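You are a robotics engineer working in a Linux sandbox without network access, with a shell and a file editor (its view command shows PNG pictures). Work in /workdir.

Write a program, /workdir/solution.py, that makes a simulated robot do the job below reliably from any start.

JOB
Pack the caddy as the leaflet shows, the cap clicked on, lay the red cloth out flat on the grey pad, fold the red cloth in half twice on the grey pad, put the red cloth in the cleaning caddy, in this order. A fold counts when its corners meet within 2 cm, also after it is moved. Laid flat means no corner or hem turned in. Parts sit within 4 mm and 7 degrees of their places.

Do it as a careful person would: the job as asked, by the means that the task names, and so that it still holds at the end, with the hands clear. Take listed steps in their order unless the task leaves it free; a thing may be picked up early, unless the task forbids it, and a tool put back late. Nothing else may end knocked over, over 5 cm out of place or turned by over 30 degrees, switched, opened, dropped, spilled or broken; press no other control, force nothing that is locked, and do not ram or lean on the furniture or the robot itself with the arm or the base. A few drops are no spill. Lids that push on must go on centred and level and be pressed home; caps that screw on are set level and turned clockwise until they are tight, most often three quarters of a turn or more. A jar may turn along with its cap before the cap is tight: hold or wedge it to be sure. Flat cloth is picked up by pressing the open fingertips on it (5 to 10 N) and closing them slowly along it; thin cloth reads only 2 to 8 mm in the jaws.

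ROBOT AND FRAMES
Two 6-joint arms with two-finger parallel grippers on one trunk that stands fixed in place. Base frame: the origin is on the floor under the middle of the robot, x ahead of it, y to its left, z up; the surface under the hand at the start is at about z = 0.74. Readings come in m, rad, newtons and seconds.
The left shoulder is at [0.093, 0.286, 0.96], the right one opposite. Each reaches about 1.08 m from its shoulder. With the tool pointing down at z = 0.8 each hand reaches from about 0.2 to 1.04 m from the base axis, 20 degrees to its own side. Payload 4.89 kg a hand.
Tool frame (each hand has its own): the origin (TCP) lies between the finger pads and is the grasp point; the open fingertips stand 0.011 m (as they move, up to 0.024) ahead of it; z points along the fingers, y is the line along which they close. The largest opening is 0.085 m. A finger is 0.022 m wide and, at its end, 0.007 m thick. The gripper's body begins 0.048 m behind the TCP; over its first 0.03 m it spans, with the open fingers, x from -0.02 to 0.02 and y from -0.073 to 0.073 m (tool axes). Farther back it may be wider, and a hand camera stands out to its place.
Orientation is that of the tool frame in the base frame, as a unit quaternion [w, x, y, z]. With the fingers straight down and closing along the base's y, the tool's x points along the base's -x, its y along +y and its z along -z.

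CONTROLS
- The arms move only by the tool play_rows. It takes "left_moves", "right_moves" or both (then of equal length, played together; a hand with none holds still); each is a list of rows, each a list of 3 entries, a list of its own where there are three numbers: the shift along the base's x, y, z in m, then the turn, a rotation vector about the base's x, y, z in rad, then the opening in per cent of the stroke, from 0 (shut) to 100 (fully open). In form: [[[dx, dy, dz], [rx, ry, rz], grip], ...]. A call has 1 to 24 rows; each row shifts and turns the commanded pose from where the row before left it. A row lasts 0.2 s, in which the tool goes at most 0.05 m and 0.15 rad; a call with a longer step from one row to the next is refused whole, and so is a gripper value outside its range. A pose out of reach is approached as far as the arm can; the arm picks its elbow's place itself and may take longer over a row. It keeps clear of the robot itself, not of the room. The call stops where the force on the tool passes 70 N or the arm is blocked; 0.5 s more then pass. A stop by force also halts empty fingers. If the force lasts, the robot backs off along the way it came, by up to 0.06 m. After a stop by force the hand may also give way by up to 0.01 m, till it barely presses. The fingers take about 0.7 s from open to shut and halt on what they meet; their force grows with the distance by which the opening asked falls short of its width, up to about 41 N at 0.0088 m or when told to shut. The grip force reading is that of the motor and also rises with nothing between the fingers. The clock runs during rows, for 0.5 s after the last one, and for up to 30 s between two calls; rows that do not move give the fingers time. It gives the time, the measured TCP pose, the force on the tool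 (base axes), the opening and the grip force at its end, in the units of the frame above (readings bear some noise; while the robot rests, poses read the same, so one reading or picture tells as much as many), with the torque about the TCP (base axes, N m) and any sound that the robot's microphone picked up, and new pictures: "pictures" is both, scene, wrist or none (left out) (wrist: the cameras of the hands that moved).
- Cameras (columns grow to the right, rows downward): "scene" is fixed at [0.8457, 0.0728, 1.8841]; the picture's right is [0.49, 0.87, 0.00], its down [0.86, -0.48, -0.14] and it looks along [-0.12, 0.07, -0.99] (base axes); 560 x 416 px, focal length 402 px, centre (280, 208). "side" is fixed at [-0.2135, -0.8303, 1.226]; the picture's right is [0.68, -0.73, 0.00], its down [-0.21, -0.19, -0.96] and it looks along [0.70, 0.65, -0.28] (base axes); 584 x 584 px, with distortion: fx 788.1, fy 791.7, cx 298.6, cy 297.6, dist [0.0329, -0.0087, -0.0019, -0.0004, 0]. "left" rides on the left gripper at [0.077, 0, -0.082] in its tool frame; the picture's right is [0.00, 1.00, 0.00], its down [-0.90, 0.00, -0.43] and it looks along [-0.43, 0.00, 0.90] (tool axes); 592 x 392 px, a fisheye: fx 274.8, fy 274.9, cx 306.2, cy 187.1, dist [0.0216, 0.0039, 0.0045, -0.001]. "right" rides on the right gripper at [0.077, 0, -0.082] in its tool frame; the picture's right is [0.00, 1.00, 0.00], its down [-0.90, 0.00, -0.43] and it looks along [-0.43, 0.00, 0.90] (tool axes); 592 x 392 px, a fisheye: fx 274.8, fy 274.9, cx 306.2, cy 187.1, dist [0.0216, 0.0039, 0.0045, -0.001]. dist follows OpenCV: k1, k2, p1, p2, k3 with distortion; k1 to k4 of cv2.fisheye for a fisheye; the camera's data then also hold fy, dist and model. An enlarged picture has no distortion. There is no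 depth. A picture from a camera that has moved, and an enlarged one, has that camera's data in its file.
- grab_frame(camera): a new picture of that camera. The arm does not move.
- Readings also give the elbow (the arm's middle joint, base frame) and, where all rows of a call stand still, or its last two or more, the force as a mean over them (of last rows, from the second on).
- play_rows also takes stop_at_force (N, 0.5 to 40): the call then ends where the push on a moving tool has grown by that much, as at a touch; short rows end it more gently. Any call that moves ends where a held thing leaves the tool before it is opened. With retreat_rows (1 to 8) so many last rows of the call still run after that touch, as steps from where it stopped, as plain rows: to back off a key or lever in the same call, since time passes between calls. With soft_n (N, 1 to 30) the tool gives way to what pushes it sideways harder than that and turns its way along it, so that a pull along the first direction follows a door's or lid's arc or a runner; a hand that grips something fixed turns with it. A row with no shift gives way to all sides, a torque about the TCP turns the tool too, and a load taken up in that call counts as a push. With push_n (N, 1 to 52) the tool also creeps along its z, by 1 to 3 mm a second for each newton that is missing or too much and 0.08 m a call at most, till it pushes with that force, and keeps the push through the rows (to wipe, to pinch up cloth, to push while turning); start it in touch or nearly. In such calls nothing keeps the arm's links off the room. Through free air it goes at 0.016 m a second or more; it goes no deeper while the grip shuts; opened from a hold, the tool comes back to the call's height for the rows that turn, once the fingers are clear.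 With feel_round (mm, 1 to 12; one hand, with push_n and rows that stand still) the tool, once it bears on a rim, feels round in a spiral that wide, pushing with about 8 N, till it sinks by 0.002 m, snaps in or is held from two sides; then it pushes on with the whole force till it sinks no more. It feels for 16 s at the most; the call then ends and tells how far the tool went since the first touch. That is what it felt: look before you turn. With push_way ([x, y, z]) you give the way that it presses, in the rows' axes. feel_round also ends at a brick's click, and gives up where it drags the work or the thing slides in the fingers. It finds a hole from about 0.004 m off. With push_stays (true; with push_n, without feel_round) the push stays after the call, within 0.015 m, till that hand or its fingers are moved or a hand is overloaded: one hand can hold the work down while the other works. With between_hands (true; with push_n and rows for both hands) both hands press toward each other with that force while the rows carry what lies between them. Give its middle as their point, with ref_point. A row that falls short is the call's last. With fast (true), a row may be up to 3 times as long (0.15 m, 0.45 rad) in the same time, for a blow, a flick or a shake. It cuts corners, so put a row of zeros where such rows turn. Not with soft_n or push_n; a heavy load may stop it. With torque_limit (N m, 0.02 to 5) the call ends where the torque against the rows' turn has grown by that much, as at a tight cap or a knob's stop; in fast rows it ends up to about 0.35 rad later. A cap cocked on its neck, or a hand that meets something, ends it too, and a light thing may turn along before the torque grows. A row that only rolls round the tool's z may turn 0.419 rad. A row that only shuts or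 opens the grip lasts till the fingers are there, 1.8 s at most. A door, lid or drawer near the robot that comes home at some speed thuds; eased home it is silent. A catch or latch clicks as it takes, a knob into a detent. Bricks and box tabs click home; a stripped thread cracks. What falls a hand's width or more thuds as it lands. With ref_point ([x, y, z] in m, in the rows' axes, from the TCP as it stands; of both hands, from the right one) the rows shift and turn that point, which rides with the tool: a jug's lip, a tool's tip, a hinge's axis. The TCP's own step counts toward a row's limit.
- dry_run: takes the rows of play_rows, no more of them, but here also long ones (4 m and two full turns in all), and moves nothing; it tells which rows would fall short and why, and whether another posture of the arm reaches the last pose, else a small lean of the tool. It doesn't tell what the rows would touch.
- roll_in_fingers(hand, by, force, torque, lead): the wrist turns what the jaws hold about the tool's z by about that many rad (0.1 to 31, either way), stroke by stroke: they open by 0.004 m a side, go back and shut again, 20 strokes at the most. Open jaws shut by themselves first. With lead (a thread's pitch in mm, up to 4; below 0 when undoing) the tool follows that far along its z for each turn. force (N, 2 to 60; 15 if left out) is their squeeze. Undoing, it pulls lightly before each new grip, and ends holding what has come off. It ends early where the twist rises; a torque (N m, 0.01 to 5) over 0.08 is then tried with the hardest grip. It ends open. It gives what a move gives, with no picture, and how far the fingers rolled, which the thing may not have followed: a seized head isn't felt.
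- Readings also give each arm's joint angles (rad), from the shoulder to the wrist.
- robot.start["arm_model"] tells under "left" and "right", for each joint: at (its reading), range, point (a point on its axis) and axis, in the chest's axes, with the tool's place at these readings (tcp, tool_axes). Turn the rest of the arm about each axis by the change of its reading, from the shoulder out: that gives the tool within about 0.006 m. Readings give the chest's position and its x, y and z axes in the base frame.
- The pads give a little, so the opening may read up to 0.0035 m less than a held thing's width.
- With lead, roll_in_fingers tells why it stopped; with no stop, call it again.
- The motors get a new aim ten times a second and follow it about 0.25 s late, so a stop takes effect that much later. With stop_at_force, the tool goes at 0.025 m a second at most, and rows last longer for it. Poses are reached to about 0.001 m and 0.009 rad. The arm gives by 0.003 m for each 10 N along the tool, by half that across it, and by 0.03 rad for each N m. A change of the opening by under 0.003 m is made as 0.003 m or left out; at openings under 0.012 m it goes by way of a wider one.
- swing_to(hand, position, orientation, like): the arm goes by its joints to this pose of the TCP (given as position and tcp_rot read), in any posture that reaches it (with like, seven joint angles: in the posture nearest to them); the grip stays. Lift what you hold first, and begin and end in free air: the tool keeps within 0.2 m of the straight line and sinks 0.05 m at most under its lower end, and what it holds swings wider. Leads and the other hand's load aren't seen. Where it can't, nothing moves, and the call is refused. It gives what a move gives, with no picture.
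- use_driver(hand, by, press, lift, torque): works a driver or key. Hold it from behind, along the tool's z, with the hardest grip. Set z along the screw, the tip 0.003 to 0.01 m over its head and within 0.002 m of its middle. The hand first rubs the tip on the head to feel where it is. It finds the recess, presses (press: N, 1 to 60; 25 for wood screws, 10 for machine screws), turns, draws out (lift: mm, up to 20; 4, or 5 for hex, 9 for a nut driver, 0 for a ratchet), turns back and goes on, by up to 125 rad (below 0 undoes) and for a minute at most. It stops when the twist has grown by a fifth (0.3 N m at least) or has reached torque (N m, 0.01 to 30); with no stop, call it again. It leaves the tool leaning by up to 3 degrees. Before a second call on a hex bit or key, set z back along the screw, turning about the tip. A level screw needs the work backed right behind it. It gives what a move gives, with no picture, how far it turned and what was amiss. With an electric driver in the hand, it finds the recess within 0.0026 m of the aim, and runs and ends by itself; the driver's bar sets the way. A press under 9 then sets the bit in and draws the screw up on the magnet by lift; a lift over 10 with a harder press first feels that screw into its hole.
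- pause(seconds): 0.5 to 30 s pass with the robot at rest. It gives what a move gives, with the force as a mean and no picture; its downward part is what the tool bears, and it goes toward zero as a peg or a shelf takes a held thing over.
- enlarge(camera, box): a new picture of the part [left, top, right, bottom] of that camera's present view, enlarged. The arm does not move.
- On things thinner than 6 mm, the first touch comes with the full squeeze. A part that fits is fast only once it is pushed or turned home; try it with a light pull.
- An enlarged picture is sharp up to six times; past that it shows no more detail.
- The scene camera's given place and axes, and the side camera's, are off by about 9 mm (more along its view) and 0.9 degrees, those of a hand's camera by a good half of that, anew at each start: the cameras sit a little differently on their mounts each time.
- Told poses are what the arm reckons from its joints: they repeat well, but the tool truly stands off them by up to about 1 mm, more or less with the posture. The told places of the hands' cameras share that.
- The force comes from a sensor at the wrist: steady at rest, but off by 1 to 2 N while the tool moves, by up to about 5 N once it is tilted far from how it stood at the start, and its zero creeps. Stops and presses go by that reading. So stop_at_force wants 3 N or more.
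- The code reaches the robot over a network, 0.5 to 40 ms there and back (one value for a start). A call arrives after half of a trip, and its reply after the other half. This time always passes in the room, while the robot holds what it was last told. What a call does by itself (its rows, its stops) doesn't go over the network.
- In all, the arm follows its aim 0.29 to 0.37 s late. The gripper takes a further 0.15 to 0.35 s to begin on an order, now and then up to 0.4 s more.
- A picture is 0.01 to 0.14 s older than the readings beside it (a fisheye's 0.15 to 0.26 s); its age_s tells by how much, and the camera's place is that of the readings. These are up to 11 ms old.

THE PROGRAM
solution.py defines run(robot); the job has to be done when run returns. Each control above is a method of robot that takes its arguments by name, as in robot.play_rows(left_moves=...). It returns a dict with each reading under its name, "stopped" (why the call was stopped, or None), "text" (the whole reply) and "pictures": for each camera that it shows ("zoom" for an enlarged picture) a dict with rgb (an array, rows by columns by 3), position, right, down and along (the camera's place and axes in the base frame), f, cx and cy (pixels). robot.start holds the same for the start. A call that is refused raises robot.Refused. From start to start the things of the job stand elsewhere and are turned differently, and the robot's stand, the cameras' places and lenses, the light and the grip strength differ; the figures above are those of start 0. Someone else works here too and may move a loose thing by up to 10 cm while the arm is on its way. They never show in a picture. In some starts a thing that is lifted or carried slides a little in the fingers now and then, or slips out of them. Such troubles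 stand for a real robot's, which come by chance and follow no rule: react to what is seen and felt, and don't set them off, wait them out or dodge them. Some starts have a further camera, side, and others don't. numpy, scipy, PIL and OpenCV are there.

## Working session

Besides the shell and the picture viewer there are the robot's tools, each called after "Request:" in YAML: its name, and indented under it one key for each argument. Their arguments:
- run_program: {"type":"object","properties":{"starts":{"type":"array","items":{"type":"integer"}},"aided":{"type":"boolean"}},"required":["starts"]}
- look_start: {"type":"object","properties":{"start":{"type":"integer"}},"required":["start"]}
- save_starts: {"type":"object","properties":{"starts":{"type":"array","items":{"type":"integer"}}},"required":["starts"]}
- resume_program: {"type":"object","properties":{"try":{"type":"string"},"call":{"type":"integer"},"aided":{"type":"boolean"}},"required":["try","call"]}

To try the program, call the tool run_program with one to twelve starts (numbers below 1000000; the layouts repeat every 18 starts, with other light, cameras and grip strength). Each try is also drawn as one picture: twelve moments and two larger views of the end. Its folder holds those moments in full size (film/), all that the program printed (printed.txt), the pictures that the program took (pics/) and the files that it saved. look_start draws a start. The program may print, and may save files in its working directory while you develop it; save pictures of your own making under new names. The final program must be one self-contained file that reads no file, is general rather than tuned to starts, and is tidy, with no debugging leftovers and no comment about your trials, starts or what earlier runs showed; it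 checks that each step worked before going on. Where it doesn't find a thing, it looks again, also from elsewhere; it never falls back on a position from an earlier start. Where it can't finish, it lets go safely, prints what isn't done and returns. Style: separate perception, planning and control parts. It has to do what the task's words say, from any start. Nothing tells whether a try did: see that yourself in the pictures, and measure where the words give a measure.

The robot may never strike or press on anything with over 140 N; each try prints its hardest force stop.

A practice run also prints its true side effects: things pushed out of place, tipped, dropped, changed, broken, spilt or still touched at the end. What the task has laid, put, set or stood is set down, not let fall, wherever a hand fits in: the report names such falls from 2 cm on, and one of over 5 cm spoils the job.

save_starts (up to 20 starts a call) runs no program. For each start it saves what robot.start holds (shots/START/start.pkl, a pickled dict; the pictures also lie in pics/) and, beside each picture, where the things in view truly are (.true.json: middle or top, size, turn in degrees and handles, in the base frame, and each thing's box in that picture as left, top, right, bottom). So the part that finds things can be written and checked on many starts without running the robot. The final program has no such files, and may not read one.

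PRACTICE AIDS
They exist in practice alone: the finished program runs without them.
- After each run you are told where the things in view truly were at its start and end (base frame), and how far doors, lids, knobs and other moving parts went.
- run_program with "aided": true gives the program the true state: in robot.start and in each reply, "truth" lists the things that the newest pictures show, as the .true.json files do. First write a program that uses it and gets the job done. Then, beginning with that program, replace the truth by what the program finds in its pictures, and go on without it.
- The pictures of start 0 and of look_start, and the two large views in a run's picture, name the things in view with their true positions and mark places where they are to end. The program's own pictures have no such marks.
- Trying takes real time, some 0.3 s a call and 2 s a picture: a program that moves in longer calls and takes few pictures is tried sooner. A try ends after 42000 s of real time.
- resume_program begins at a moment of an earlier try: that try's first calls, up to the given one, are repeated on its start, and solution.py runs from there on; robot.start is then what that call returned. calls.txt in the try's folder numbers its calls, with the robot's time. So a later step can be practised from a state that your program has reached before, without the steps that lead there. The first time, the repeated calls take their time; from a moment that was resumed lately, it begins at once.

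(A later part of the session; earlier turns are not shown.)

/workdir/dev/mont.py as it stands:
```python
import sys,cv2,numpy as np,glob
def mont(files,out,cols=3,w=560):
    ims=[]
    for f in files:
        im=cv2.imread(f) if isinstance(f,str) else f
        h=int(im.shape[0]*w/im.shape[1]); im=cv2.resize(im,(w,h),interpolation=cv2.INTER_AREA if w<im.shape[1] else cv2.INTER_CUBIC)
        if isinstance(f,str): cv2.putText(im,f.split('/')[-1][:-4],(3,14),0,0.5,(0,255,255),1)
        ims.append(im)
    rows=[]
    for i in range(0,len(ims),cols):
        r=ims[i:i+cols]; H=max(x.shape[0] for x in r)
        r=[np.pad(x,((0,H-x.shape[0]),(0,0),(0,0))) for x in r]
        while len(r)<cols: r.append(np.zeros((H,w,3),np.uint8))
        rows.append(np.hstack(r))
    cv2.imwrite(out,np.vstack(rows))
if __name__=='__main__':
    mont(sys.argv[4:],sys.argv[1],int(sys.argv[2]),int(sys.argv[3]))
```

```bash
cd /workdir/dev; cat src/80_fold*
```

```text
# ======================================================================================
# Control: spreading, folding and stowing the cloth
# ======================================================================================

PINCH_FORCE = 7.0
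# Least openings of the shut jaws with two plies of cloth between them, as in a pinch, and with four.
TWO_PLIES, FOUR_PLIES = 0.0017, 0.0034


class Pincher:
    """Takes hold of cloth, carries it and lets it go."""

    def __init__(self, rig, room, survey):
        self.rig, self.room, self.survey = rig, room, survey
        self.planner = self.sheet = None

    def inspect(self):
        """Looks at the cloth and at what stands round it, with the hands out of the way."""
        self.sheet = self.survey.cloth()
        self.planner = ClothPlanner(self.rig.arms, self.room)
        inspected(self, self.sheet)  #D
        return self.sheet

    def holding(self, hand):
        return self.rig.asked[hand] == 0.0 and 0.0012 < self.rig.gap(hand) < 0.03

    def follow(self, steps, gaps=None, **options):
        """Takes the hands through a list of holds; returns the last."""
        path = self.planner.path(steps, 0.0 if gaps is None else gaps)
        self.rig.move(path, None if gaps is None else dict.fromkeys(path, gaps), **options)
        return steps[-1]

    def carry(self, steps, **options):
        """The same with the cloth in the fingers."""
        holds = self.follow(steps, **options)
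        if not all(map(self.holding, holds)):
            raise Trouble("the cloth has slipped from the fingers")
        return holds

    def press(self, hand, force):
        """Lowers the hand from just over the cloth till it pushes on it."""
        rig = self.rig
        idle = rig.force(hand)[2]
        for _ in range(3):
            rig.grip({hand: rig.asked[hand]}, rows=6, push_n=force, push_way=[0, 0, -1])
            if rig.force(hand)[2] - idle > 0.65 * force:
                break
        log("  press", hand, balance(rig, hand))  #D

    def pinch(self, holds):
        """Presses the open fingertips on the cloth, shuts them along it and lifts it a little."""
        rig, empty, lifted = self.rig, list(holds), {}
        for hand in sorted(holds, key=lambda h: -holds[h].p[0]):
            rig.travel(hand, holds[hand].opened().pose(PINCH_GAP).raised(PINCH_HOVER), PINCH_GAP)
        for gap in PINCH_GAP + np.array([0.0, 0.006, 0.012]):
            for hand in empty:
                pose = holds[hand].opened().pose(gap)
                if gap > PINCH_GAP:
                    rig.move({hand: pose.raised(PINCH_HOVER)}, {hand: gap}, step=0.01)
                rig.move({hand: pose.raised(0.006)}, step=0.01, stop_at_force=5.0)
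                self.press(hand, PINCH_FORCE)
            self.gather({hand: holds[hand] for hand in empty}, gap)
            lifted.update({h: holds[h].at(Hold.of(rig.pose(h)).p + 0.018 * UP) for h in empty})
            try:
                rig.move({h: lifted[h].pose() for h in empty}, step=0.005)
            except Stopped:
                rig.rest()
            pinched(rig, holds)  #D
            empty = [hand for hand in holds if rig.gap(hand) < TWO_PLIES]
            if not empty:
                return lifted
        raise Trouble("the fingers did not catch the cloth")

    def gather(self, holds, gap):
        """Shuts the pressed fingers slowly, rubbing a little; they rise as they grow longer."""
        rig, parts = self.rig, np.minimum(np.arange(1, 14) / 10, 1.0)
        gaps = np.where(gap * (1 - parts) > 0.012, gap * (1 - parts), 0.0)
        rise = finger_reach(0.0) - finger_reach(gap) - 0.0008
        rig.play({h: [rig.pose(h).shifted(t * (hold.draw * hold.line + rise * UP)
                                          + 0.0006 * (i % 2) * heading(hold.yaw)) for i, t in enumerate(parts)]
                  for h, hold in holds.items()}, dict.fromkeys(holds, gaps))

    def lay_down(self, holds, end):
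        """Lowers the pinched cloth to the end holds, or till a hand bears on it, and lets it go."""
        self.carry(course(holds, end, 3), stop_at_force=8.0)
        self.unpinch({h: hold.shifted(max(Hold.of(self.rig.pose(h)).p[2] - hold.p[2], 0.0) * UP)
                      for h, hold in end.items()})

    def unpinch(self, holds):
        """Opens the fingers on the cloth as they were shut, which smooths the pinch out, and lifts them."""
        for gap in np.arange(PINCH_GAP, 0.013, -0.008):
            opened = {h: hold.toward(hold.opened(), gap / PINCH_GAP) for h, hold in holds.items()}
            if self.planner.allows(opened, gap):
                break
        gaps = np.maximum(gap * np.minimum(np.arange(2, 10) / 7, 1.0), 0.012)
        self.follow([holds] + course(holds, opened, 7), gaps)
        self.withdraw(opened)

    def withdraw(self, holds):
        """Lifts the empty hands; the robot may take the end of their push for a loss, and stop."""
        gap = max(self.rig.asked[hand] for hand in holds)
        try:
            self.follow([shifted(holds, PINCH_HOVER * UP)], [gap])
        except Stopped:
            self.follow([shifted(holds, PINCH_HOVER * UP)], [gap])

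    def free_hands(self):
        """Frees the hands after trouble; cloth that hangs from one of them is laid on the pad."""
        rig, pad = self.rig, self.room.pad
        holder = next((hand for hand in HANDS if self.holding(hand)
                       and rig.pose(hand).p[2] > pad.p[2] + 0.07), None)
        for hand in HANDS:
            if hand != holder and not rig.parked(hand):
                rig.grip({hand: max(rig.gap(hand), 0.03)})
                clear = rig.arms[hand].drawn_in(backed_off(rig.pose(hand), 0.04))
                rig.move({hand: [clear, rig.arms[hand].drawn_in(clear.raised(0.03))]}, step=0.015)
                rig.park(hand)
        if holder:
            try:
                self.follow(self.planner.trailing({holder: Hold.of(rig.pose(holder))}))
            finally:
                self.unpinch({holder: Hold.of(rig.pose(holder))})


class Spreader(Pincher):
    """Lays the cloth flat on the pad."""

    def __init__(self, rig, room, survey):
        super().__init__(rig, room, survey)
        self.opener, self.smoothed, self.near_misses = Opener(), False, 0

    def lay_flat(self):
        """Works on the cloth till it lies flat on the pad; returns its Quad."""
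        self.near_misses = 0
        for _ in self.rig.attempts(60):
            sheet = self.inspect()
            try:
                quad = Quad(sheet) if sheet.share > 0.9 else None
                if not self.improve(sheet, quad):
                    return quad
            except Trouble as trouble:
                log("TROUBLE", trouble)  #D
                print("Trying again, as %s." % trouble)
                self.free_hands()
        raise Hopeless("the cloth does not lie flat")

    def improve(self, sheet, quad):
        """Does what the cloth needs next; tells whether it needed anything.

        Cloth that keeps measuring all but flat is given a little leeway, as the camera may be to blame.
        """
        pad, leeway = self.room.pad, 0.001 * min(self.near_misses // 3, 3)
        if sheet.share > 0.96 and not self.smoothed and not quad.flaw(0, 0.012) and quad.tucked.max() > 0.01:
            self.smoothed = True
            self.smooth(quad, int(np.argmax(quad.tucked)))
        elif quad and not quad.flaw(0, leeway):
            if np.abs(pad.inverse().apply(quad.corners)[:, :2]).max() < Pad.SIDE / 2 - 0.002:
                return False
            self.slide(quad, int(np.argmax(quad.outs @ (pad.p - quad.middle))))
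        elif any(map(self.open_out, self.opener.grabs(sheet, quad))):
            self.near_misses += sheet.share > 0.96
        else:
            raise Trouble("the hands cannot reach the cloth")
        return True

    def smooth(self, quad, corner):
        """Unrolls a corner that is turned in, and presses it down."""
        (ironing, drawing), steps = self.planner.wringing(quad, corner)
        log("  SMOOTH", ironing, quad.corners[corner], quad.tucked)  #D
        holds = self.drag(steps, [drawing])
        shot(self.rig, "wrung", holds[ironing].p, 0.15)  #D
        self.press(ironing, PINCH_FORCE)
        self.withdraw(holds)

    def open_out(self, grab):
        """Lifts the cloth by a grab and lays it down again; tells whether the hands could reach it."""
        alone = len(grab.places) == 1
        carry = self.planner.hauling(grab) if alone else self.planner.spreading(grab)
        if carry is None:
            return False
        planned(self, carry)  #D
        holds, self.smoothed = self.pinch(carry.start), False
        if alone:
            *steps, end = self.planner.trailing(holds)
            self.opener.note(grab, end, [])
            self.lay_down(self.carry(steps), end)
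        else:
            span = self.stretch(carry, holds)
            doubled = [hand for hand in HANDS if self.rig.gap(hand) > FOUR_PLIES]
            self.opener.note(grab, spanned(carry.end, span), doubled)
            self.lay_out(grab, carry, span)
        return True

    def stretch(self, carry, holds):
        """Takes the pinched cloth aloft and draws it taut; returns how far apart the hands then are."""
        rig = self.rig
        span = min(np.linalg.norm(holds["left"].p - holds["right"].p) - 0.002, 0.26)
        holds = self.carry(course(holds, carry.aloft(spanned(carry.end, span)), 20, 0.5))
        if not 0.22 < span < 0.25:
            rig.rest()
            apart = course(holds, spanned(holds, 0.42), int((0.42 - span) / 0.005))
            self.carry([holds] + list(itertools.takewhile(self.planner.allows, apart)), stop_at_force=3.0)
            span = np.linalg.norm(Hold.of(rig.pose("left")).p - Hold.of(rig.pose("right")).p) - 0.003
        hung(rig, span)  #D
        return span

    def lay_out(self, grab, carry, span):
        """Trails the hanging cloth over the pad and lets it go: a bundle well inside, a sheet past the edge."""
        end = shifted(spanned(carry.end, span), max(span / 2 - 0.15, 0.0) * self.room.pad.R[:, 1])
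        hang = 0.252 + min(grab.unseen / 3, 0.06)
        high, touching, trailing = carry.aloft(end), carry.aloft(end, hang), carry.hanging(end, 0.2, hang - 0.035)
        low = self.carry(course(high, touching, 4) + course(touching, trailing, 7)
                         + course(trailing, shifted(end, 0.012 * UP), 13))
        hem = at_height(middle_of(low), middle_of(end)[2])
        sheet = self.survey.cloth_round(hem - 0.14 * carry.way, 0.4)
        log("  extent", [round(sheet.breadth(hem, -carry.way, d), 3) for d in (0.1, 0.2, 0.22)], grab.drape); sheet.share and inspected(self, sheet)  #D
        if grab.drape and sheet.breadth(hem, -carry.way, 0.205) > 0.24:
            self.unpinch(self.carry(course(low, self.planner.beyond_brink(end, 0.035), 7)))
            self.slide(Quad(self.inspect()), 0)
        elif not sheet.breadth(hem, -carry.way, 0.12):
            back = shifted(end, -0.08 * carry.way)
            self.lay_down(self.carry(course(low, shifted(back, 0.03 * UP), 6)), back)
        else:
            self.lay_down(low, end)

    def slide(self, quad, edge):
        """Draws the cloth by this edge to the pad's middle."""
        self.withdraw(self.drag(self.planner.sliding(quad, edge), HANDS))

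    def drag(self, steps, pressing):
        """Takes the shut fingertips through the holds, with these hands pressed on the cloth."""
        rig, above = self.rig, shifted(steps[0], PINCH_HOVER * UP)
        for hand, pose in sorted(self.planner.poses(above).items(), key=lambda item: -item[1].p[0]):
            rig.travel(hand, pose, 0.0)
        self.follow(course(above, {h: hold.shifted(0.005 * (h in pressing) * UP) for h, hold in steps[0].items()}, 4))
        for hand in pressing:
            self.press(hand, 4.0)
        depth = {h: (Hold.of(rig.pose(h)).p[2] - steps[0][h].p[2]) * UP for h in HANDS}
        return self.follow([{h: hold.shifted(depth[h]) for h, hold in holds.items()} for holds in steps + steps[-1:]])


class Folder(Spreader):
    """Folds the flat cloth and stows it, and looks at it after each step."""

    def fold_once(self, quad):
        """Folds the flat cloth in half; returns its Quad, and the hand and hold that keep an end of its spine."""
        keeper = HANDS[int(self.room.pad.p[1] < -0.02)]
        carry, free = self.planner.folding(quad, keeper), other_hand(keeper)
        if carry is None:
            raise Trouble("the hands cannot reach the cloth's middle line")
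        planned(self, carry)  #D
        self.opener = Opener(favoured=-carry.way)
        carry.end = self.carry(self.planner.doubling(carry, self.pinch(carry.start)))
        shot(self.rig, "down", middle_of(carry.end) - 0.05 * carry.way)  #D
        self.slip_off(free, carry.end[free], 0.045 * carry.way - 0.003 * UP, 0.045)
        waiting = self.planner.clamping(free, carry.end[keeper].p, carry.way, SIDES[keeper])
        self.rig.travel(free, waiting.shifted(-CLAMP_RUN * carry.way).pose(), CLAMP_GAP)
        middle = at_height(middle_of(carry.end) - 0.06 * carry.way, self.room.pad.p[2] + 0.002)
        return self.checked(self.survey.cloth_round(middle, 0.4), 1), keeper, carry.end[keeper]

    def checked(self, sheet, folds):
        """The Quad of a sheet that should be neatly folded so many times."""
        sheet.share and inspected(self, sheet); log("FOLD", folds, corner_spread(self.rig)); checkpoint(self.rig, "fold%d" % folds)  #D
        if abs(sheet.share * 2 ** folds - 1) > 0.25:
            raise Trouble("the cloth is not folded in half")
        quad = Quad(sheet)
        if quad.flaw(folds):
            raise Trouble("the fold is not neat: " + quad.flaw(folds))
        return quad

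    def slip_off(self, hand, hold, run, gap=0.022):
        """Opens the fingers a little and draws them off the cloth's edge."""
        self.follow([{hand: hold}] * 5, np.minimum(gap, [0.022, 0.022, 0.03, 0.038, 0.046]))
        self.withdraw(self.follow(course({hand: hold}, {hand: hold.shifted(run)}, 6), [gap] * 6))

    def clamp(self, hand, stages, least):
        """Shuts the level fingers on all plies of a hem that juts out over the table's edge; returns the hold.

        The fingers come in at the first stage and go through the others; each is (rows, hold, opening).
        """
        rig, hold = self.rig, stages[-1][1]
        poses, gaps = self.planner.staged(stages)
        back = -CLAMP_RUN * unit(at_height(poses[0].R[:, 2], 0.0))
        for _ in range(2):
            rig.travel(hand, poses[0].shifted(back), gaps[0])
            rig.move({hand: poses[0]}, step=0.012, stop_at_force=6.0)
            tipshot(rig, [hand], "open", 0.0, 0.12)  #D
            rig.play({hand: poses[1:-1]}, {hand: gaps[1:-1]})
            tipshot(rig, [hand], "combed", 0.0, 0.12)  #D
            rig.move({hand: poses[-1]}, {hand: gaps[-1]})
            rig.grip({hand: 0.0})
            pinched(rig, [hand]); shot(rig, "clamp", hold.p, 0.2)  #D
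            if rig.gap(hand) > least:
                return hold
            rig.grip({hand: gaps[0]})
            rig.move({hand: poses[-1].shifted(back)}, step=0.012)
        raise Trouble("the fingers did not catch all plies")

    def fold_again(self, quad, keeper, spine):
        """Takes the jutting corners, and turns that end of the doubled cloth over onto the other."""
        planner, free, side = self.planner, other_hand(keeper), SIDES[keeper]
        near, far = quad.corners[[2, 3][::int(side)]]
        outward = unit(near - far)
        way = side * np.cross(outward, UP)
        corners = self.clamp(free, planner.combing(free, near - 0.012 * outward, way, side), TWO_PLIES)
        holds = {keeper: spine, free: corners}
        steps, lay = planner.turning_over(holds, keeper, (near + far) / 2, way), quad.sheet.end(far, -outward, way)
        self.carry(steps[:14])
        shot(self.rig, "mid", quad.middle + 0.05 * UP, 0.35)  #D
        sheet = self.survey.cloth_round(far + 0.07 * (way + outward), 0.26)
        sheet.share and inspected(self, sheet)  #D
        lies = sheet.end(far, -outward, way)
        log("  crept", lay.p, lies.p, np.degrees(bearing((lies @ lay.inverse()).R[:, 0])))  #D
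        holds = self.carry(planner.steered(steps[14:], lies.shifted(LEAD @ [-way, outward]) @ lay.inverse()))
        shot(self.rig, "over", middle_of(holds), 0.25)  #D
        self.opener = Opener(corner=lies.p)
        self.slip_off(keeper, holds[keeper], 0.03 * way + 0.012 * UP)
        self.slip_off(free, holds[free], -0.028 * way + 0.012 * UP)
        quad = self.checked(self.inspect(), 2)
        log("  corners off", np.linalg.norm((quad.corners - lies.p)[:, :2], axis=1).min())  #D
        if np.linalg.norm((quad.corners - lies.p)[:, :2], axis=1).min() > 0.017:
            raise Trouble("the upper corners lie past the lower ones")
        return quad

    def shove(self, hand, steps):
        """Sets the open fingers on the pad behind the folded cloth, and takes them through the holds."""
        rig, pose = self.rig, steps[0][hand].pose(SHOVE_GAP)
        rig.travel(hand, pose.raised(PINCH_HOVER), SHOVE_GAP)
        rig.move({hand: pose.raised(0.004)}, step=0.012, stop_at_force=5.0)
        self.press(hand, 3.0)
        sunk = (rig.pose(hand).p[2] - pose.p[2] + 0.0005) * UP
        steps = [shifted(holds, sunk) for holds in steps]
        self.follow(steps + steps[-1:], [SHOVE_GAP] * (len(steps) + 1))
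        shot(rig, "shoved", middle_of(steps[-1]) - 0.06 * self.room.pad.R[:, 0], 0.25)  #D
        self.withdraw(self.follow([shifted(steps[-1], 0.008 * self.room.pad.R[:, 0] + 0.002 * UP)], [SHOVE_GAP]))

    def take_folded(self, quad, aside):
        """Brings the folded cloth's hems over the table's edge and clamps them, this far left of their middle."""
        depth = (quad.midpoint(0) - quad.midpoint(2)) @ quad.outs[0]

        def grip():
            return quad.midpoint(0) + aside * np.cross(UP, quad.outs[0]) - depth * quad.outs[0]

        way, dent = self.room.pad.R[:, 0], 0.004
        for _ in range(4):
            self.shove(*self.planner.shoving(quad, grip(), way, JUT + dent))
            quad = Quad(self.inspect())
            way, short = quad.outs[0], self.planner.inside(grip()) + JUT
            log("  jut", JUT - short, "skew", math.degrees(bearing(way)))  #D
            if short < 0.009:
                return self.clamp("right", self.planner.scooping("right", grip(), way, -1), FOUR_PLIES)
            dent = min(dent + short / 3, 0.01)
        raise Trouble("the folded cloth does not come to the table's edge")

    def stow(self, quad, open_side):
        """Lays the folded cloth in the caddy's tray; its corners lie to the left (1) or right (-1)."""
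        room, aside = self.room, open_side * OFF_MIDDLE
        hold = self.take_folded(quad, aside)
        self.opener = Opener()
        holds = self.carry(self.planner.ferrying(self.planner.stowing(hold, aside)))
        shot(self.rig, "ferry", self.rig.pose("right").p - 0.08 * UP)  #D
        self.survey.track_caddy(Box(Pose(holds["right"].p - 0.08 * UP), (0.2, 0.2, 0.18), is_round=True))
        self.planner = ClothPlanner(self.rig.arms, room)
        carry = self.planner.stowing(hold, aside)
        holds = self.carry(self.planner.bedding(carry, holds))
        shot(self.rig, "down", room.caddy.apply(Caddy.TRAY_MIDDLE))  #D
        self.slip_off("right", holds["right"], 0.018 * carry.way + 0.02 * UP)
        sheet = self.inspect()
        shot(self.rig, "stowed", room.caddy.apply(Caddy.TRAY_MIDDLE))  #D
        log("STOWED", corner_spread(self.rig)); checkpoint(self.rig, "stowed")  #D
        if np.abs(room.caddy.inverse().apply(sheet.outline) - Caddy.TRAY_MIDDLE)[:, :2].max() > 0.118:
            raise Trouble("the cloth does not lie inside the tray")
        if not 0.2 < sheet.share < 0.3 or Quad(sheet).blunt.max() > 0.04:
            raise Trouble("the cloth has come out of its folds")
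```

```bash
cd /workdir; ls runs | tail -20; ls runs/056_start120 runs/056_start120/film; ls runs/056_start120/pics | tail -12; tail -15 runs/056_start120/calls.txt | cut -c1-220; cat dev/mk.py; cat dev/mkcp.py
```

```text
051_start117
051_start118
051_start119
052_start111
053_start115
054_start111
055_start115
056_start120
056_start121
056_start122
056_start123
056_start124
056_start125
056_start126
056_start127
056_start128
056_start129
056_start130
056_start131
057_start121
runs/056_start120:
calls.txt
cp_off.pkl
film
film.png
pics
printed.txt
solution.py

runs/056_start120/film:
00_0s.png
01_51s.png
02_83s.png
03_138s.png
04_184s.png
05_274s.png
06_385s.png
07_504s.png
08_566s.png
09_682s.png
10_792s.png
11_864s.png
470_zoom.json
470_zoom.png
471_zoom.json
471_zoom.png
481_zoom.json
481_zoom.png
488_scene.json
488_scene.png
489_zoom.json
489_zoom.png
490_zoom.json
490_zoom.png
433 842.1 s play_rows
434 843.0 s play_rows
435 848.5 s play_rows
436 850.0 s play_rows
437 851.0 s pause
438 851.1 s enlarge
439 855.6 s play_rows
440 857.3 s play_rows
441 859.2 s play_rows
442 860.1 s play_rows
443 862.8 s play_rows
444 863.9 s pause
445 863.9 s grab_frame
446 864.3 s enlarge
447 864.4 s enlarge
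"""mk.py run cp body.py : build a resumable test"""
import sys,pickle,subprocess
d=open(f'/workdir/runs/{sys.argv[1]}/cp_{sys.argv[2]}.pkl','rb').read()
body=open(sys.argv[3]).read()
open('/tmp/body.py','w').write('CP=%r\n'%d+'''
def run(robot):
    open('cp.pkl','wb').write(CP)
    try:
        room, rig, survey = resumed(robot, 'cp.pkl'); LIMIT[0] = 1e9
        body(rig, room, survey)
    except Exception:
        log(traceback.format_exc())
'''+body)
subprocess.run(['python3','build.py','dbg.py','/tmp/body.py'])
"""mkcp.py run px py : checkpoint for an unaided run, from its first pictures"""
from tools import *
from t17 import replay
import os
run='/workdir/runs/'+sys.argv[1]; P,cams=replay(run); P=sorted(P,key=lambda p:int(os.path.basename(p).split('_')[0]))
def hv(p):
    c=cams['left' if 'left' in p else 'right']; q=loadpic(p); tool=told_pose(q)@c.mount.inverse(); own=placed_balls(tool,0.085)
    return View(c,q,own[tool.inverse().apply(own[:,:3])[:,2]>-0.06]+[0,0,0,0.002])
P=[p for p in P if not os.path.basename(p).startswith('000')]
z=next(i for i,p in enumerate(P) if 'zoom' in p); scene=View(cams['scene'],loadpic(P[0])); seen=Pad.spot(scene)
views=[hv(p) for p in P[1:z]]; pad,sh=calibrate(next(filter(None,map(Pad.spot,views))),views,0.05,0.01)
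pad=calibrate(Pose(at_height(pad.p,0.7436),pad.R),views,0.005)[0]; aim_camera(scene,seen.p,pad.p); calibrate(pad,[View(cams['scene'],loadpic(P[z]))],1e-5)
caddy=Caddy.spot(View(cams['scene'],loadpic([p for p in P if 'scene' in p][-1])),pad.p[2]-0.004)
print(pad.p,np.round(sh,2),caddy.p)
pickle.dump(dict(cams={n:(c.correction.p,c.correction.R,c.gains) for n,c in cams.items()},pad=(pad.p,pad.R),outline=spot_table(scene,pad),brink=0.1903,caddy=(caddy.p,caddy.R),packed=[p.name for p in PARTS],t=0),open(run+'/cp_off.pkl','wb'))
```

```bash
cd /workdir/dev; cat dbg.py; cat src/90_job*
```

```text
import pickle, time, traceback
np.set_printoptions(precision=4, suppress=True, linewidth=170)
T0 = time.time(); TRUE = {}; NPIC = [0]; LASTPIC = [0]
def log(*a):
    with open('log.txt', 'a') as f: print(*a, file=f)
def keep(name, obj): pickle.dump(obj, open(name + '.pkl', 'wb'))
def note(reply):
    for t in reply.get('truth', []) or []:
        TRUE[t['name'], 'centre' in t] = t
def truth(name, centre=True): return TRUE.get((name, centre))
def pictured(rig, cam, reply):
    note(reply); NPIC[0] += 1; LASTPIC[0] = next(iter(reply["pictures"].values()))
LIMIT = [700]
def played(rig, paths, count, options):
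    r = rig.reading
    if time.time() - T0 > LIMIT[0]: raise RuntimeError('time limit')
    extra = [l[:170] for l in r['text'].split('\n') if l.strip() and not l.startswith(('left_', 'right_', 'chest', 'time_s', 'left joints', 'right joints', 'stopped', 'truth'))]
    log('    t%.1f' % r['time_s'], count, {k: v for k, v in options.items() if k != 'push_way'} or '', *['%s %s gap %.1f gf %.0f F %s' % (h[0], rig.pose(h).p, 1000 * rig.gap(h), r[h + '_grip_force'], rig.force(h).round(1)) for h in paths], 'STOP ' + r['stopped'][:130] if r['stopped'] else '', extra or '')
def off(rig, part, pose):
    t = truth(part.name)
    if not t: return ''
    return 'err %s tilt %.1f/%s' % (((pose.p - t['centre']) * 1000).round(1), math.degrees(math.acos(min(1, abs(pose.R[2, 2])))), t.get('tilt'))
def caddy_off(rig, pose):
    t = truth('cleaning caddy')
    if not t: return ''
    return 'err %s yaw %.1f/%s' % (((pose.raised(0.021).p - t['centre']) * 1000).round(1), math.degrees(bearing(pose.R[:, 0])), t.get('yaw'))
def told(s):
    r = s.room
    log('overview caddy', caddy_off(s.rig, r.caddy), 'heap', r.heap and (r.heap.pose.p, r.heap.half), *['\n    %s %s' % (p.name, off(s.rig, p, q)) for p, q in r.loose.items()])
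def where(rig, hand, part, tag):
    ld = rig.loads[hand]
    log('  at', tag, 'seat off', ((rig.pose(hand) @ ld[1]).p - rig.room.seat(part).p) * 1000 if ld else (rig.pose(hand).p - rig.room.seat(part).p) * 1000, 'T', rig.reading[hand + '_ft_torque'])
def checkpoint(rig, name):
    r = rig.room
    keep('cp_' + name, dict(cams={n: (c.correction.p, c.correction.R, c.gains) for n, c in rig.cameras.items()}, pad=(r.pad.p, r.pad.R), outline=r.outline, brink=r.brink, **({'caddy': (r.caddy.p, r.caddy.R)} if r.caddy else {}), packed=[p.name for p in r.packed], t=rig.reading['time_s']))
    log('CHECKPOINT', name, 't', rig.reading['time_s'], 'pics', NPIC[0], 'real', round(time.time() - T0))
def resumed(robot, cp):
    """rig for a resumed run; cp is a checkpoint pickle"""
    d = pickle.load(open(cp, 'rb'))
    robot.start['pictures'] = {}
    for n in HANDS + ('scene',):
        r = robot.grab_frame(camera=n); note(r); robot.start['pictures'][n] = r['pictures'][n]
    room = Room(); rig = Rig(robot, room); survey = Survey(rig, room)
    for n, (p, R, g) in d['cams'].items():
        rig.cameras[n].correction = Pose(p, R); rig.cameras[n].gains = g
    room.pad = Pose(*d['pad']); room.packed = {p for p in PARTS if p.name in d['packed']}
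    scene = View(rig.cameras['scene'], robot.start['pictures']['scene'], np.vstack([rig.balls(h) for h in HANDS]))
    room.outline = d.get('outline', None)
    if room.outline is None: room.outline = spot_table(scene, room.pad)
    room.brink = d.get('brink', 0.192)
    room.leaflet = spot_leaflet(scene, room.pad); room.caddy = Pose(*d['caddy']) if 'caddy' in d else Caddy.spot(scene, room.table)
    for h in HANDS:
        if rig.gap(h) < 0.008: rig.asked[h] = 0.0
    return room, rig, survey
NSHEET = [0]
def true_corners(rig):
    t = truth('red cloth')
    return (np.array(t['own_corners']), t['lies_open']) if t and 'own_corners' in t else (np.zeros((0, 3)), 0)
def sheet_seen(rig, S, tag=''):
    tc, opened = true_corners(rig); NSHEET[0] += 1
    im = np.clip(S.rgb * 200 / np.percentile(S.rgb[S.mask > 0], 95), 0, 255).astype(np.uint8).copy()
    cv2.polylines(im, [S.plan.cell(S.outline).round().astype(np.int32)], True, (255, 255, 0), 1)
    im = np.ascontiguousarray(im.transpose(1, 0, 2)[::-1, ::-1]); H, W = im.shape[:2]
    def px(p): c = S.plan.cell(p); return (int(W - 1 - c[1]), int(H - 1 - c[0]))
    for e, col in zip(S.hems(), [(0, 255, 0), (255, 160, 0), (60, 60, 255)]): cv2.polylines(im, [np.array([px(p) for p in e.line], np.int32)], False, col, 2)
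    keep('sheet%02d' % NSHEET[0], dict(rgb=S.rgb.astype(np.float16), seen=S.seen, origin=S.plan.origin, z=S.plan.z, true=tc, eye=S.eye))
    for p in tc: cv2.circle(im, px(p), 4, (0, 255, 255), 2)
    cv2.putText(im, '%s %.0f%% true %.0f t%.0f' % (tag, 100 * S.share, 100 * opened if opened <= 1.5 else opened, rig.reading['time_s']), (5, 22), 0, 0.7, (255, 255, 0), 2)
    cv2.imwrite('sheet%02d.png' % NSHEET[0], im[..., ::-1])
    log('SHEET', NSHEET[0], tag, 'area %.3f' % S.share, 'true', opened, (1000 * tc).round().astype(int).tolist(), 'hems', ['%.0f/%.0f' % (1000 * e.length, 1000 * e.merit) for e in S.hems()], 't%.0f' % rig.reading['time_s'], 'real', round(time.time() - T0))
def side_shot(rig, p, size=0.5):
    try:
        r = rig.robot.grab_frame(camera='side') if 'side' not in SIDE else None
        if r: SIDE['side'] = r['pictures']['side']
        q = SIDE['side']; L = Lens(q); e = told_pose(q); u = L.pixels(e.inverse().apply(p)); h = L.f[0] * size / 2 / np.linalg.norm(p - e.p)
        u = np.clip(u, h, L.size - h); r = rig.robot.enlarge(camera='side', box=[int(v) for v in (*(u - h), *(u + h))]); note(r); return r
    except Exception as ex:
        r = rig.robot.grab_frame(camera='scene'); note(r); return r
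SIDE = {}
def tips_vs_corners(rig, hands):
    tc, _ = true_corners(rig); out = []
    for h in hands:
        tip = rig.pose(h) @ Pose([0, 0, 0.024])
        if len(tc):
            k = np.linalg.norm(tc - tip.p, axis=1).argmin(); out.append('%s gap %.1f gf %.0f corner%d in tool %s' % (h[0], 1000 * rig.gap(h), rig.squeeze(h), k, (1000 * tip.inverse().apply(tc[k])).round(0)))
        else: out.append('%s gap %.1f gf %.0f' % (h[0], 1000 * rig.gap(h), rig.squeeze(h)))
    return out
def pinched(rig, holds):
    log('  PINCHED', ['%s gap %.1f gf %.0f' % (h[0], 1000 * rig.gap(h), rig.squeeze(h)) for h in holds])
def planned(f, c):
    log('  PLAN cost %.1f way %s' % (c.cost, c.way.round(1)), 'FLIP' * getattr(c, 'flip', 0), *['%s %s yaw %.2f lean %.2f draw %.0f -> %s swing %.2f lean %.2f' % (h[0], x.p.round(3), x.yaw, np.linalg.norm(x.tilt), 1000 * x.draw, c.end[h].p.round(3), c.end[h].yaw - x.yaw, np.linalg.norm(c.end[h].tilt)) for h, x in c.start.items()])
    fn = 'sheet%02d.png' % f.shown if hasattr(f, 'shown') else None
    if fn:
        im = cv2.imread(fn); H, W = im.shape[:2]
        def px(p): q = f.sheet.plan.cell(p); return (int(W - 1 - q[1]), int(H - 1 - q[0]))
        for x in c.start.values():
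            o = x.opened().p
            for s in (1, -1): cv2.line(im, px(o + s * 0.024 * x.line + 0.011 * heading(x.yaw)), px(o + s * 0.024 * x.line - 0.011 * heading(x.yaw)), (255, 0, 255), 5)
        cv2.imwrite(fn, im)
def hung(rig, span):
    m = (rig.pose('left').p + rig.pose('right').p) / 2; m = m if m[0] > 0.5 else rig.room.pad.p
    r = side_shot(rig, at_height(m, (m[2] + 0.74) / 2), 0.55 if m[2] > 1 else 0.4); NSHEET[0] += 1
    cv2.imwrite('sheet%02d.png' % NSHEET[0], next(iter(r['pictures'].values()))['rgb'][..., ::-1])
    log('  HUNG span %.3f' % span, *tips_vs_corners(rig, HANDS), [rig.force(h).round(1) for h in HANDS])
NTIP = [0]; TIPS = [True]
def tipshot(rig, hands, tag, dz=0.0, size=0.09):
    if not TIPS[0]: return
    for h in hands:
        p = rig.pose(h).apply([0, 0, 0.022]) + dz * UP
        rig.zoom(h, p, size); NTIP[0] += 1
        cv2.imwrite('tip%02d_%03d_%s_%s.png' % (NSHEET[0], NTIP[0], h[0], tag), LASTPIC[0]['rgb'][..., ::-1])
def keep_shot(tag):
    NTIP[0] += 1; cv2.imwrite('tip%02d_%03d_%s.png' % (NSHEET[0], NTIP[0], tag), LASTPIC[0]['rgb'][..., ::-1])
def corners_now(rig, tag):
    rig.rest(); note(rig.robot.grab_frame(camera='scene')); tc, o = true_corners(rig)
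    log('  CORNERS', tag, 't%.0f' % rig.reading['time_s'], o, (tc * 1000).round().astype(int).tolist()); return tc
def quad_seen(f, tag):
    sheet = f.inspect(); q = Quad(sheet); sheet_seen(f.rig, sheet, tag); f.sheet = sheet; f.shown = NSHEET[0]
    log('  QUAD', (q.corners[:, :2] * 1000).round().astype(int).tolist(), 'len', (q.lengths * 1000).round(), 'blunt', (q.blunt * 1000).round(), 'ragged %.0f' % (1000 * q.ragged))
    return q
def balance(rig, h):
    q = rig.pose(h); F = rig.force(h); T = np.array(rig.reading[h + '_ft_torque'])
    return 'F %.1f off %.0f z %.4f' % (F[2], 1000 * (T @ q.R[:, 0]) / -max(F[2], 1), q.apply([0, 0, finger_reach(rig.gap(h))])[2])
def corner_spread(rig):
    tc, o = true_corners(rig); d = cdist(tc, tc)
    return 'pairs 01 %.0f 12 %.0f 23 %.0f 30 %.0f 02 %.0f 13 %.0f' % tuple(1000 * d[a, b] for a, b in ((0, 1), (1, 2), (2, 3), (3, 0), (0, 2), (1, 3)))
def shot(rig, tag, p=None, size=0.3):
    rig.rest(); r = side_shot(rig, rig.room.pad.p + 0.03 * UP if p is None else p, size); NTIP[0] += 1
    cv2.imwrite('tip%02d_%03d_side_%s.png' % (NSHEET[0], NTIP[0], tag), next(iter(r['pictures'].values()))['rgb'][..., ::-1])
    tc, o = true_corners(rig); log('  SHOT', tag, o, (tc * 1000).round().astype(int).tolist(), truth('red cloth').get('top_z'), ['%s gap %.1f gf %.0f' % (h[0], 1000 * rig.gap(h), rig.squeeze(h)) for h in HANDS])
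def inspected(f, sheet):
    sheet_seen(f.rig, sheet); f.sheet = sheet; f.shown = NSHEET[0]
    try:
        q = Quad(sheet)
        log('  QUAD', (q.corners[:, :2] * 1000).round().astype(int).tolist(), 'len', (q.lengths * 1000).round(), 'blunt', (q.blunt * 1000).round(), 'ragged %.0f' % (1000 * q.ragged))
    except Exception as e: log('  QUAD failed', e)
def debug_start(robot):
    import os, re
    note(robot.start); cwd = os.getcwd(); m = re.search(r'start(\d+)', cwd)
    key = np.round(robot.start['pictures']['scene']['position'], 4).tolist()
    n = min(KEYS, key=lambda k: np.linalg.norm(np.array(KEYS[k]) - key)) if KEYS else -1
    LIMIT[0] = TIME_LIMIT
    log('START', n, cwd, key)
KEYS, VARIANTS, TIME_LIMIT = {}, {}, 1300
# ======================================================================================
# The job
# ======================================================================================

class Job:
    """Takes the steps in their order, and keeps the list of what is still to do."""

    CLOTH_STEPS = ["lay the cloth flat", "fold it once", "fold it again", "put it in the caddy"]

    def __init__(self, robot):
        room = Room()
        self.rig = Rig(robot, room)
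        self.survey = Survey(self.rig, room)
        self.packer = Packer(self.rig, room, self.survey)
        self.folder = Folder(self.rig, room, self.survey)
        self.to_do = ["pack the " + part.name for part in PARTS] + self.CLOTH_STEPS

    def work(self):
        self.survey.begin()
        checkpoint(self.rig, "begin")  #D
        for part in PARTS:
            self.survey.overview()
            self.packer.pack(part)
            self.to_do.pop(0)
            checkpoint(self.rig, part.name.split()[-1])  #D
        for attempt in self.rig.attempts(8):
            self.to_do = list(self.CLOTH_STEPS)
            try:
                if attempt:
                    self.folder.free_hands()
                return self.see_to_cloth()
            except Trouble as trouble:
                print("Starting afresh with the cloth, as %s." % trouble)
                log("TROUBLE afresh", trouble)  #D
        raise Hopeless("the cloth does not come out right")

    def see_to_cloth(self):
        quad = self.folder.lay_flat()
        checkpoint(self.rig, "flat")  #D
        self.to_do.pop(0)
        quad, keeper, spine = self.folder.fold_once(quad)
        self.to_do.pop(0)
        quad = self.folder.fold_again(quad, keeper, spine)
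        self.to_do.pop(0)
        self.folder.stow(quad, -SIDES[keeper])
        self.to_do.pop(0)

    def let_go(self):
        """Sets down what the hands hold and takes them clear, as far as that can be done."""
        worker = self.packer if len(self.to_do) > len(self.CLOTH_STEPS) else self.folder
        for step in (worker.free_hands, self.rig.park):
            try:
                step()
            except Trouble as trouble:
                print("While letting go: %s." % trouble)


def run(robot):
    debug_start(robot)  #D
    job = Job(robot)
    try:
        job.work()
    except (Trouble, Hopeless) as reason:
        log("GIVING UP", reason)  #D
        print("Giving up, as %s." % reason)
        job.let_go()
    except Exception: log(traceback.format_exc())  #D
    print("Not done: %s." % ", ".join(job.to_do) if job.to_do else "The job is done.")
```

```bash
cd /workdir/dev; python3 mont.py ../v/a.png 3 600 ../runs/056_start120/pics/490_zoom.png $(ls ../runs/056_start126/pics/*zoom.png | tail -1) $(ls ../runs/056_start122/pics/*zoom.png | tail -1) $(ls ../runs/056_start121/pics/*zoom.png | tail -1) $(ls ../runs/056_start125/pics/*zoom.png | tail -1) $(ls ../runs/056_start123/pics/*zoom.png | tail -1); for s in 120 121 122 125 126; do tail -n1 ../runs/056_start$s/calls.txt; done
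```

```text
447 864.4 s enlarge
387 747.3 s enlarge
414 778.4 s enlarge
554 1129.4 s enlarge
336 608.4 s enlarge
```

View /workdir/v/a.png

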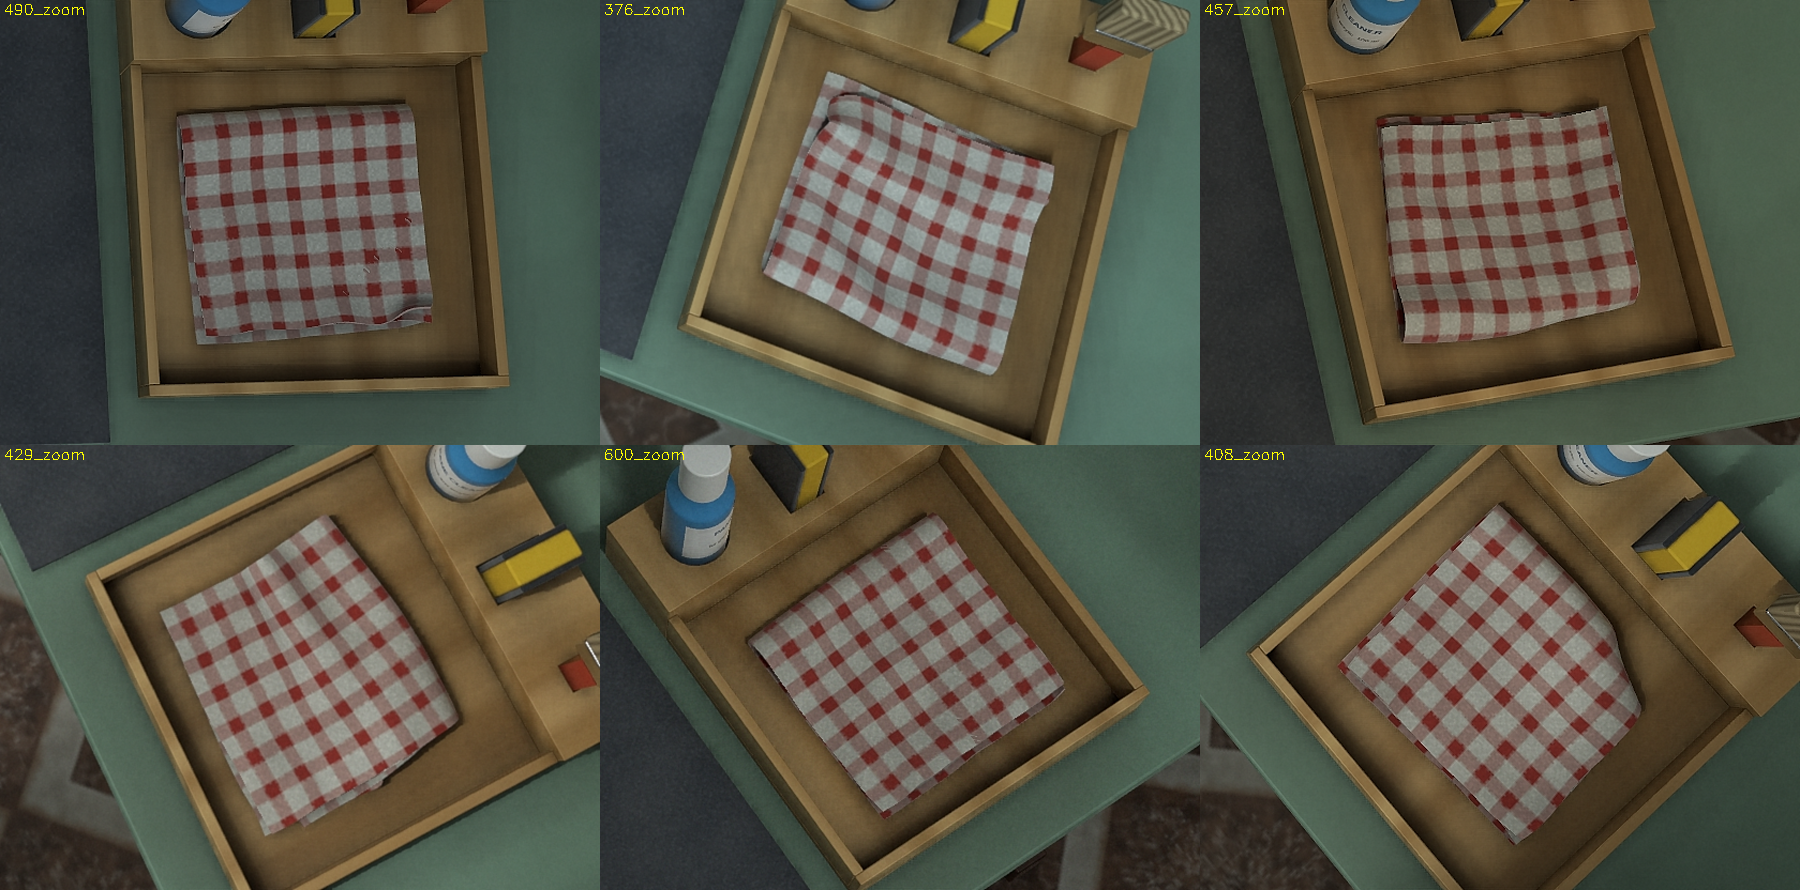

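```bash
cd /workdir/dev; python3 -c "
from PIL import Image
for s in (120,126): 
    im=Image.open(f'../runs/056_start{s}/film.png'); print(im.size)
"; grep -n "def " src/70_ctl* src/72_survey* | head -120
```

```text
(1280, 1000)
(1280, 1000)
src/70_ctl.py:10:def other_hand(hand):
src/70_ctl.py:17:    def __init__(self, robot, room):
src/70_ctl.py:29:    def pose(self, hand):
src/70_ctl.py:33:    def gap(self, hand):
src/70_ctl.py:36:    def force(self, hand):
src/70_ctl.py:39:    def squeeze(self, hand):
src/70_ctl.py:42:    def heard(self, *sounds):
src/70_ctl.py:46:    def attempts(self, count):
src/70_ctl.py:50:    def balls(self, hand):
src/70_ctl.py:53:    def play(self, paths, gaps=None, **options):
src/70_ctl.py:85:    def move(self, goals, gaps=None, step=ROW_SHIFT, **options):
src/70_ctl.py:100:    def grip(self, gaps, rows=1, **options):
src/70_ctl.py:106:    def travel(self, hand, goal, gap=None):
src/70_ctl.py:115:    def parked(self, hand):
src/70_ctl.py:118:    def park(self, *hands):
src/70_ctl.py:124:    def rest(self, seconds=0.5):
src/70_ctl.py:127:    def view(self, camera, take, key):
src/70_ctl.py:139:    def look(self, camera):
src/70_ctl.py:142:    def zoom(self, camera, point, size):
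src/72_survey.py:8:    def __init__(self, rig, room):
src/72_survey.py:14:    def begin(self):
src/72_survey.py:38:    def search_pad(self):
src/72_survey.py:51:    def touch_brink(self):
src/72_survey.py:65:    def touch_pad(self):
src/72_survey.py:76:    def pad_views(self, hand):
src/72_survey.py:90:    def screened(self, view, without=None):
src/72_survey.py:93:    def overview(self):
src/72_survey.py:123:    def places(self, near):
src/72_survey.py:129:    def scan(self, near):
src/72_survey.py:135:    def sweep(self, near):
src/72_survey.py:142:    def search_caddy(self):
src/72_survey.py:151:    def cloth(self):
src/72_survey.py:166:    def cloth_round(self, middle, size, camera="scene"):
src/72_survey.py:171:    def spot(self, part, view, least):
src/72_survey.py:181:    def distrust(self, part):
src/72_survey.py:185:    def peer(self, hand, point, distance, **choices):
src/72_survey.py:194:    def find(self, part, near):
src/72_survey.py:207:    def check_tray(self, part):
src/72_survey.py:223:    def close_up(self, hand, part, pose):
src/72_survey.py:226:    def check_loose(self, hand, part):
src/72_survey.py:247:    def in_hand(self, hand):
src/72_survey.py:255:    def check_cap(self):
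src/72_survey.py:275:    def check_caddy(self, hand, point):
src/72_survey.py:294:    def track_caddy(self, screen):
src/72_survey.py:307:    def check_seat(self, part):
```

```bash
cd /workdir/dev; cat src/70_ctl*
```

```text
# ======================================================================================
# Control: the robot's motions and senses
# ======================================================================================

ROW_SHIFT, ROW_TURN, ROWS_PER_CALL = 0.046, 0.144, 24
PATIENCE = 4000.0  # s after which no new attempt is begun
PARKING = {"left": Pose([0.45, 0.5, 1.05], tool_axes()), "right": Pose([0.45, -0.5, 1.05], tool_axes())}


def other_hand(hand):
    return HANDS[hand == HANDS[0]]


class Rig:
    """Keeps the newest readings, turns poses into rows and takes the pictures."""

    def __init__(self, robot, room):
        self.robot, self.room = robot, room
        self.reading = robot.start
        chest = np.array(robot.start["chest position"])
        self.arms = {h: ArmModel(robot.start["arm_model"][h], chest) for h in HANDS}
        self.cameras = {name: Camera(name, robot.start["pictures"][name],
                                     self.pose(name) if name in HANDS else None)
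                        for name in HANDS + ("scene",)}
        self.asked = {h: self.gap(h) for h in HANDS}
        self.loads = dict.fromkeys(HANDS)
        self.still = True

    def pose(self, hand):
        w, x, y, z = self.reading[hand + "_tcp_rot"]
        return Pose(self.reading[hand + "_position"], Rotation.from_quat([x, y, z, w]).as_matrix())

    def gap(self, hand):
        return self.reading[hand + "_finger_gap"]

    def force(self, hand):
        return np.array(self.reading[hand + "_wrist_force"])

    def squeeze(self, hand):
        return self.reading[hand + "_grip_force"]

    def heard(self, *sounds):
        return any(line.startswith("heard") and sound in line
                   for line in self.reading["text"].splitlines() for sound in sounds)

    def attempts(self, count):
        """Counts attempts, as long as there is time for them."""
        return itertools.takewhile(lambda _: self.reading["time_s"] < PATIENCE, range(count))

    def balls(self, hand):
        return self.arms[hand].balls(self.pose(hand), self.gap(hand))

    def play(self, paths, gaps=None, **options):
        """Plays one row for each pose of the hands' paths; tells whether a touch ended it."""
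        count = len(next(iter(paths.values())))
        gaps = {h: np.broadcast_to((gaps or {}).get(h, self.asked[h]), count) for h in paths}
        last = {h: self.pose(h) for h in paths}
        for hand, path in paths.items():
            if not all(self.arms[hand].reaches(pose, 0.001) for pose in path):
                raise Trouble("the %s hand cannot reach along its path" % hand)
        for first in range(0, count, ROWS_PER_CALL):
            moves = {}
            for hand, path in paths.items():
                rows = []
                for i in range(first, min(first + ROWS_PER_CALL, count)):
                    self.asked[hand] = float(np.clip(gaps[hand][i], 0.0, STROKE))
                    rows.append([(path[i].p - last[hand].p).tolist(),
                                 turn_between(last[hand].R, path[i].R).tolist(),
                                 100.0 * self.asked[hand] / STROKE])
                    last[hand] = path[i]
                moves[hand + "_moves"] = rows
            try:
                self.reading, self.still = self.robot.play_rows(**moves, **options), False
            except self.robot.Refused as refusal:
                raise Trouble("the robot refused a move: %s" % refusal) from refusal
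            played(self, paths, count, options)  #D
            reason = self.reading["stopped"]
            if reason and ("as much as was asked" in reason
                           or "feel_round" in options and "left the tool" not in reason):
                return True
            if reason or "out of reach" in self.reading["text"]:
                raise Stopped(reason or "a pose was out of reach")
        return False

    def move(self, goals, gaps=None, step=ROW_SHIFT, **options):
        """Moves the hands together along straight lines through their lists of poses."""
        goals = {h: [self.pose(h)] + (g if isinstance(g, list) else [g]) for h, g in goals.items()}
        paths = {h: [] for h in goals}
        for leg in range(1, len(next(iter(goals.values())))):
            count = 1
            for poses in goals.values():
                a, b = poses[leg - 1], poses[leg]
                count = max(count, math.ceil(np.linalg.norm(b.p - a.p) / step),
                            math.ceil(np.linalg.norm(turn_between(a.R, b.R)) / ROW_TURN))
            for hand, poses in goals.items():
                paths[hand] += [poses[leg - 1].toward(poses[leg], (i + 1) / count)
                                for i in range(count)]
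        return self.play(paths, gaps, **options)

    def grip(self, gaps, rows=1, **options):
        """Takes the fingers to these openings, in so many rows."""
        return self.play({h: [self.pose(h)] * rows for h in gaps},
                         {h: np.linspace(self.asked[h], g, rows + 1)[1:] for h, g in gaps.items()},
                         **options)

    def travel(self, hand, goal, gap=None):
        """Takes the hand, with what it holds, round the obstacles to the goal."""
        widest = max(self.gap(hand), gap or 0.0)
        other = self.balls(other_hand(hand))
        if ball_gap(self.arms[hand].balls(goal, self.gap(hand) if gap is None else gap), other) < -0.008:
            raise Trouble("the hands are in each other's way")
        route = plan_route(self.arms[hand], self.pose(hand), goal, widest, self.room, other, self.loads[hand])
        self.move({hand: route}, None if gap is None else {hand: gap})

    def parked(self, hand):
        return np.linalg.norm(self.pose(hand).p - PARKING[hand].p) < 0.01

    def park(self, *hands):
        """Takes the hands out of each other's way and out of the scene camera's view."""
        for hand in sorted(hands or HANDS, key=lambda h: self.pose(h).p[0]):
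            if not self.parked(hand):
                self.travel(hand, PARKING[hand])

    def rest(self, seconds=0.5):
        self.reading, self.still = self.robot.pause(seconds=seconds), True

    def view(self, camera, take, key):
        if not self.still:
            self.rest()
        balls = [self.balls(hand) for hand in HANDS if hand != camera]
        if camera in HANDS:
            tool, own = self.pose(camera), placed_balls(self.pose(camera), self.gap(camera))
            balls.append(own[tool.inverse().apply(own[:, :3])[:, 2] > -0.06])
        blockers = np.vstack(balls) + [0.0, 0.0, 0.0, 0.002]
        reply = take()
        pictured(self, camera, reply)  #D
        return View(self.cameras[camera], reply["pictures"][key], blockers)

    def look(self, camera):
        return self.view(camera, lambda: self.robot.grab_frame(camera=camera), camera)

    def zoom(self, camera, point, size):
        """An enlarged view that is about this high (m) at the point."""
        own = self.cameras[camera]
        eye = (self.pose(camera) @ own.mount if camera in HANDS else own.mount) @ own.correction
        shape = np.array([1.0, 1.0]) if camera in HANDS else own.lens.size / own.lens.size[1]
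        half = min(own.lens.f[0] * math.atan(size / 2 / np.linalg.norm(point - eye.p)), 190.0) * shape
        middle = np.clip(own.lens.pixels(eye.inverse().apply(point)), half, own.lens.size - half)
        box = [int(v) for v in np.concatenate([middle - half, middle + half])]
        return self.view(camera, lambda: self.robot.enlarge(camera=camera, box=box), "zoom")
```

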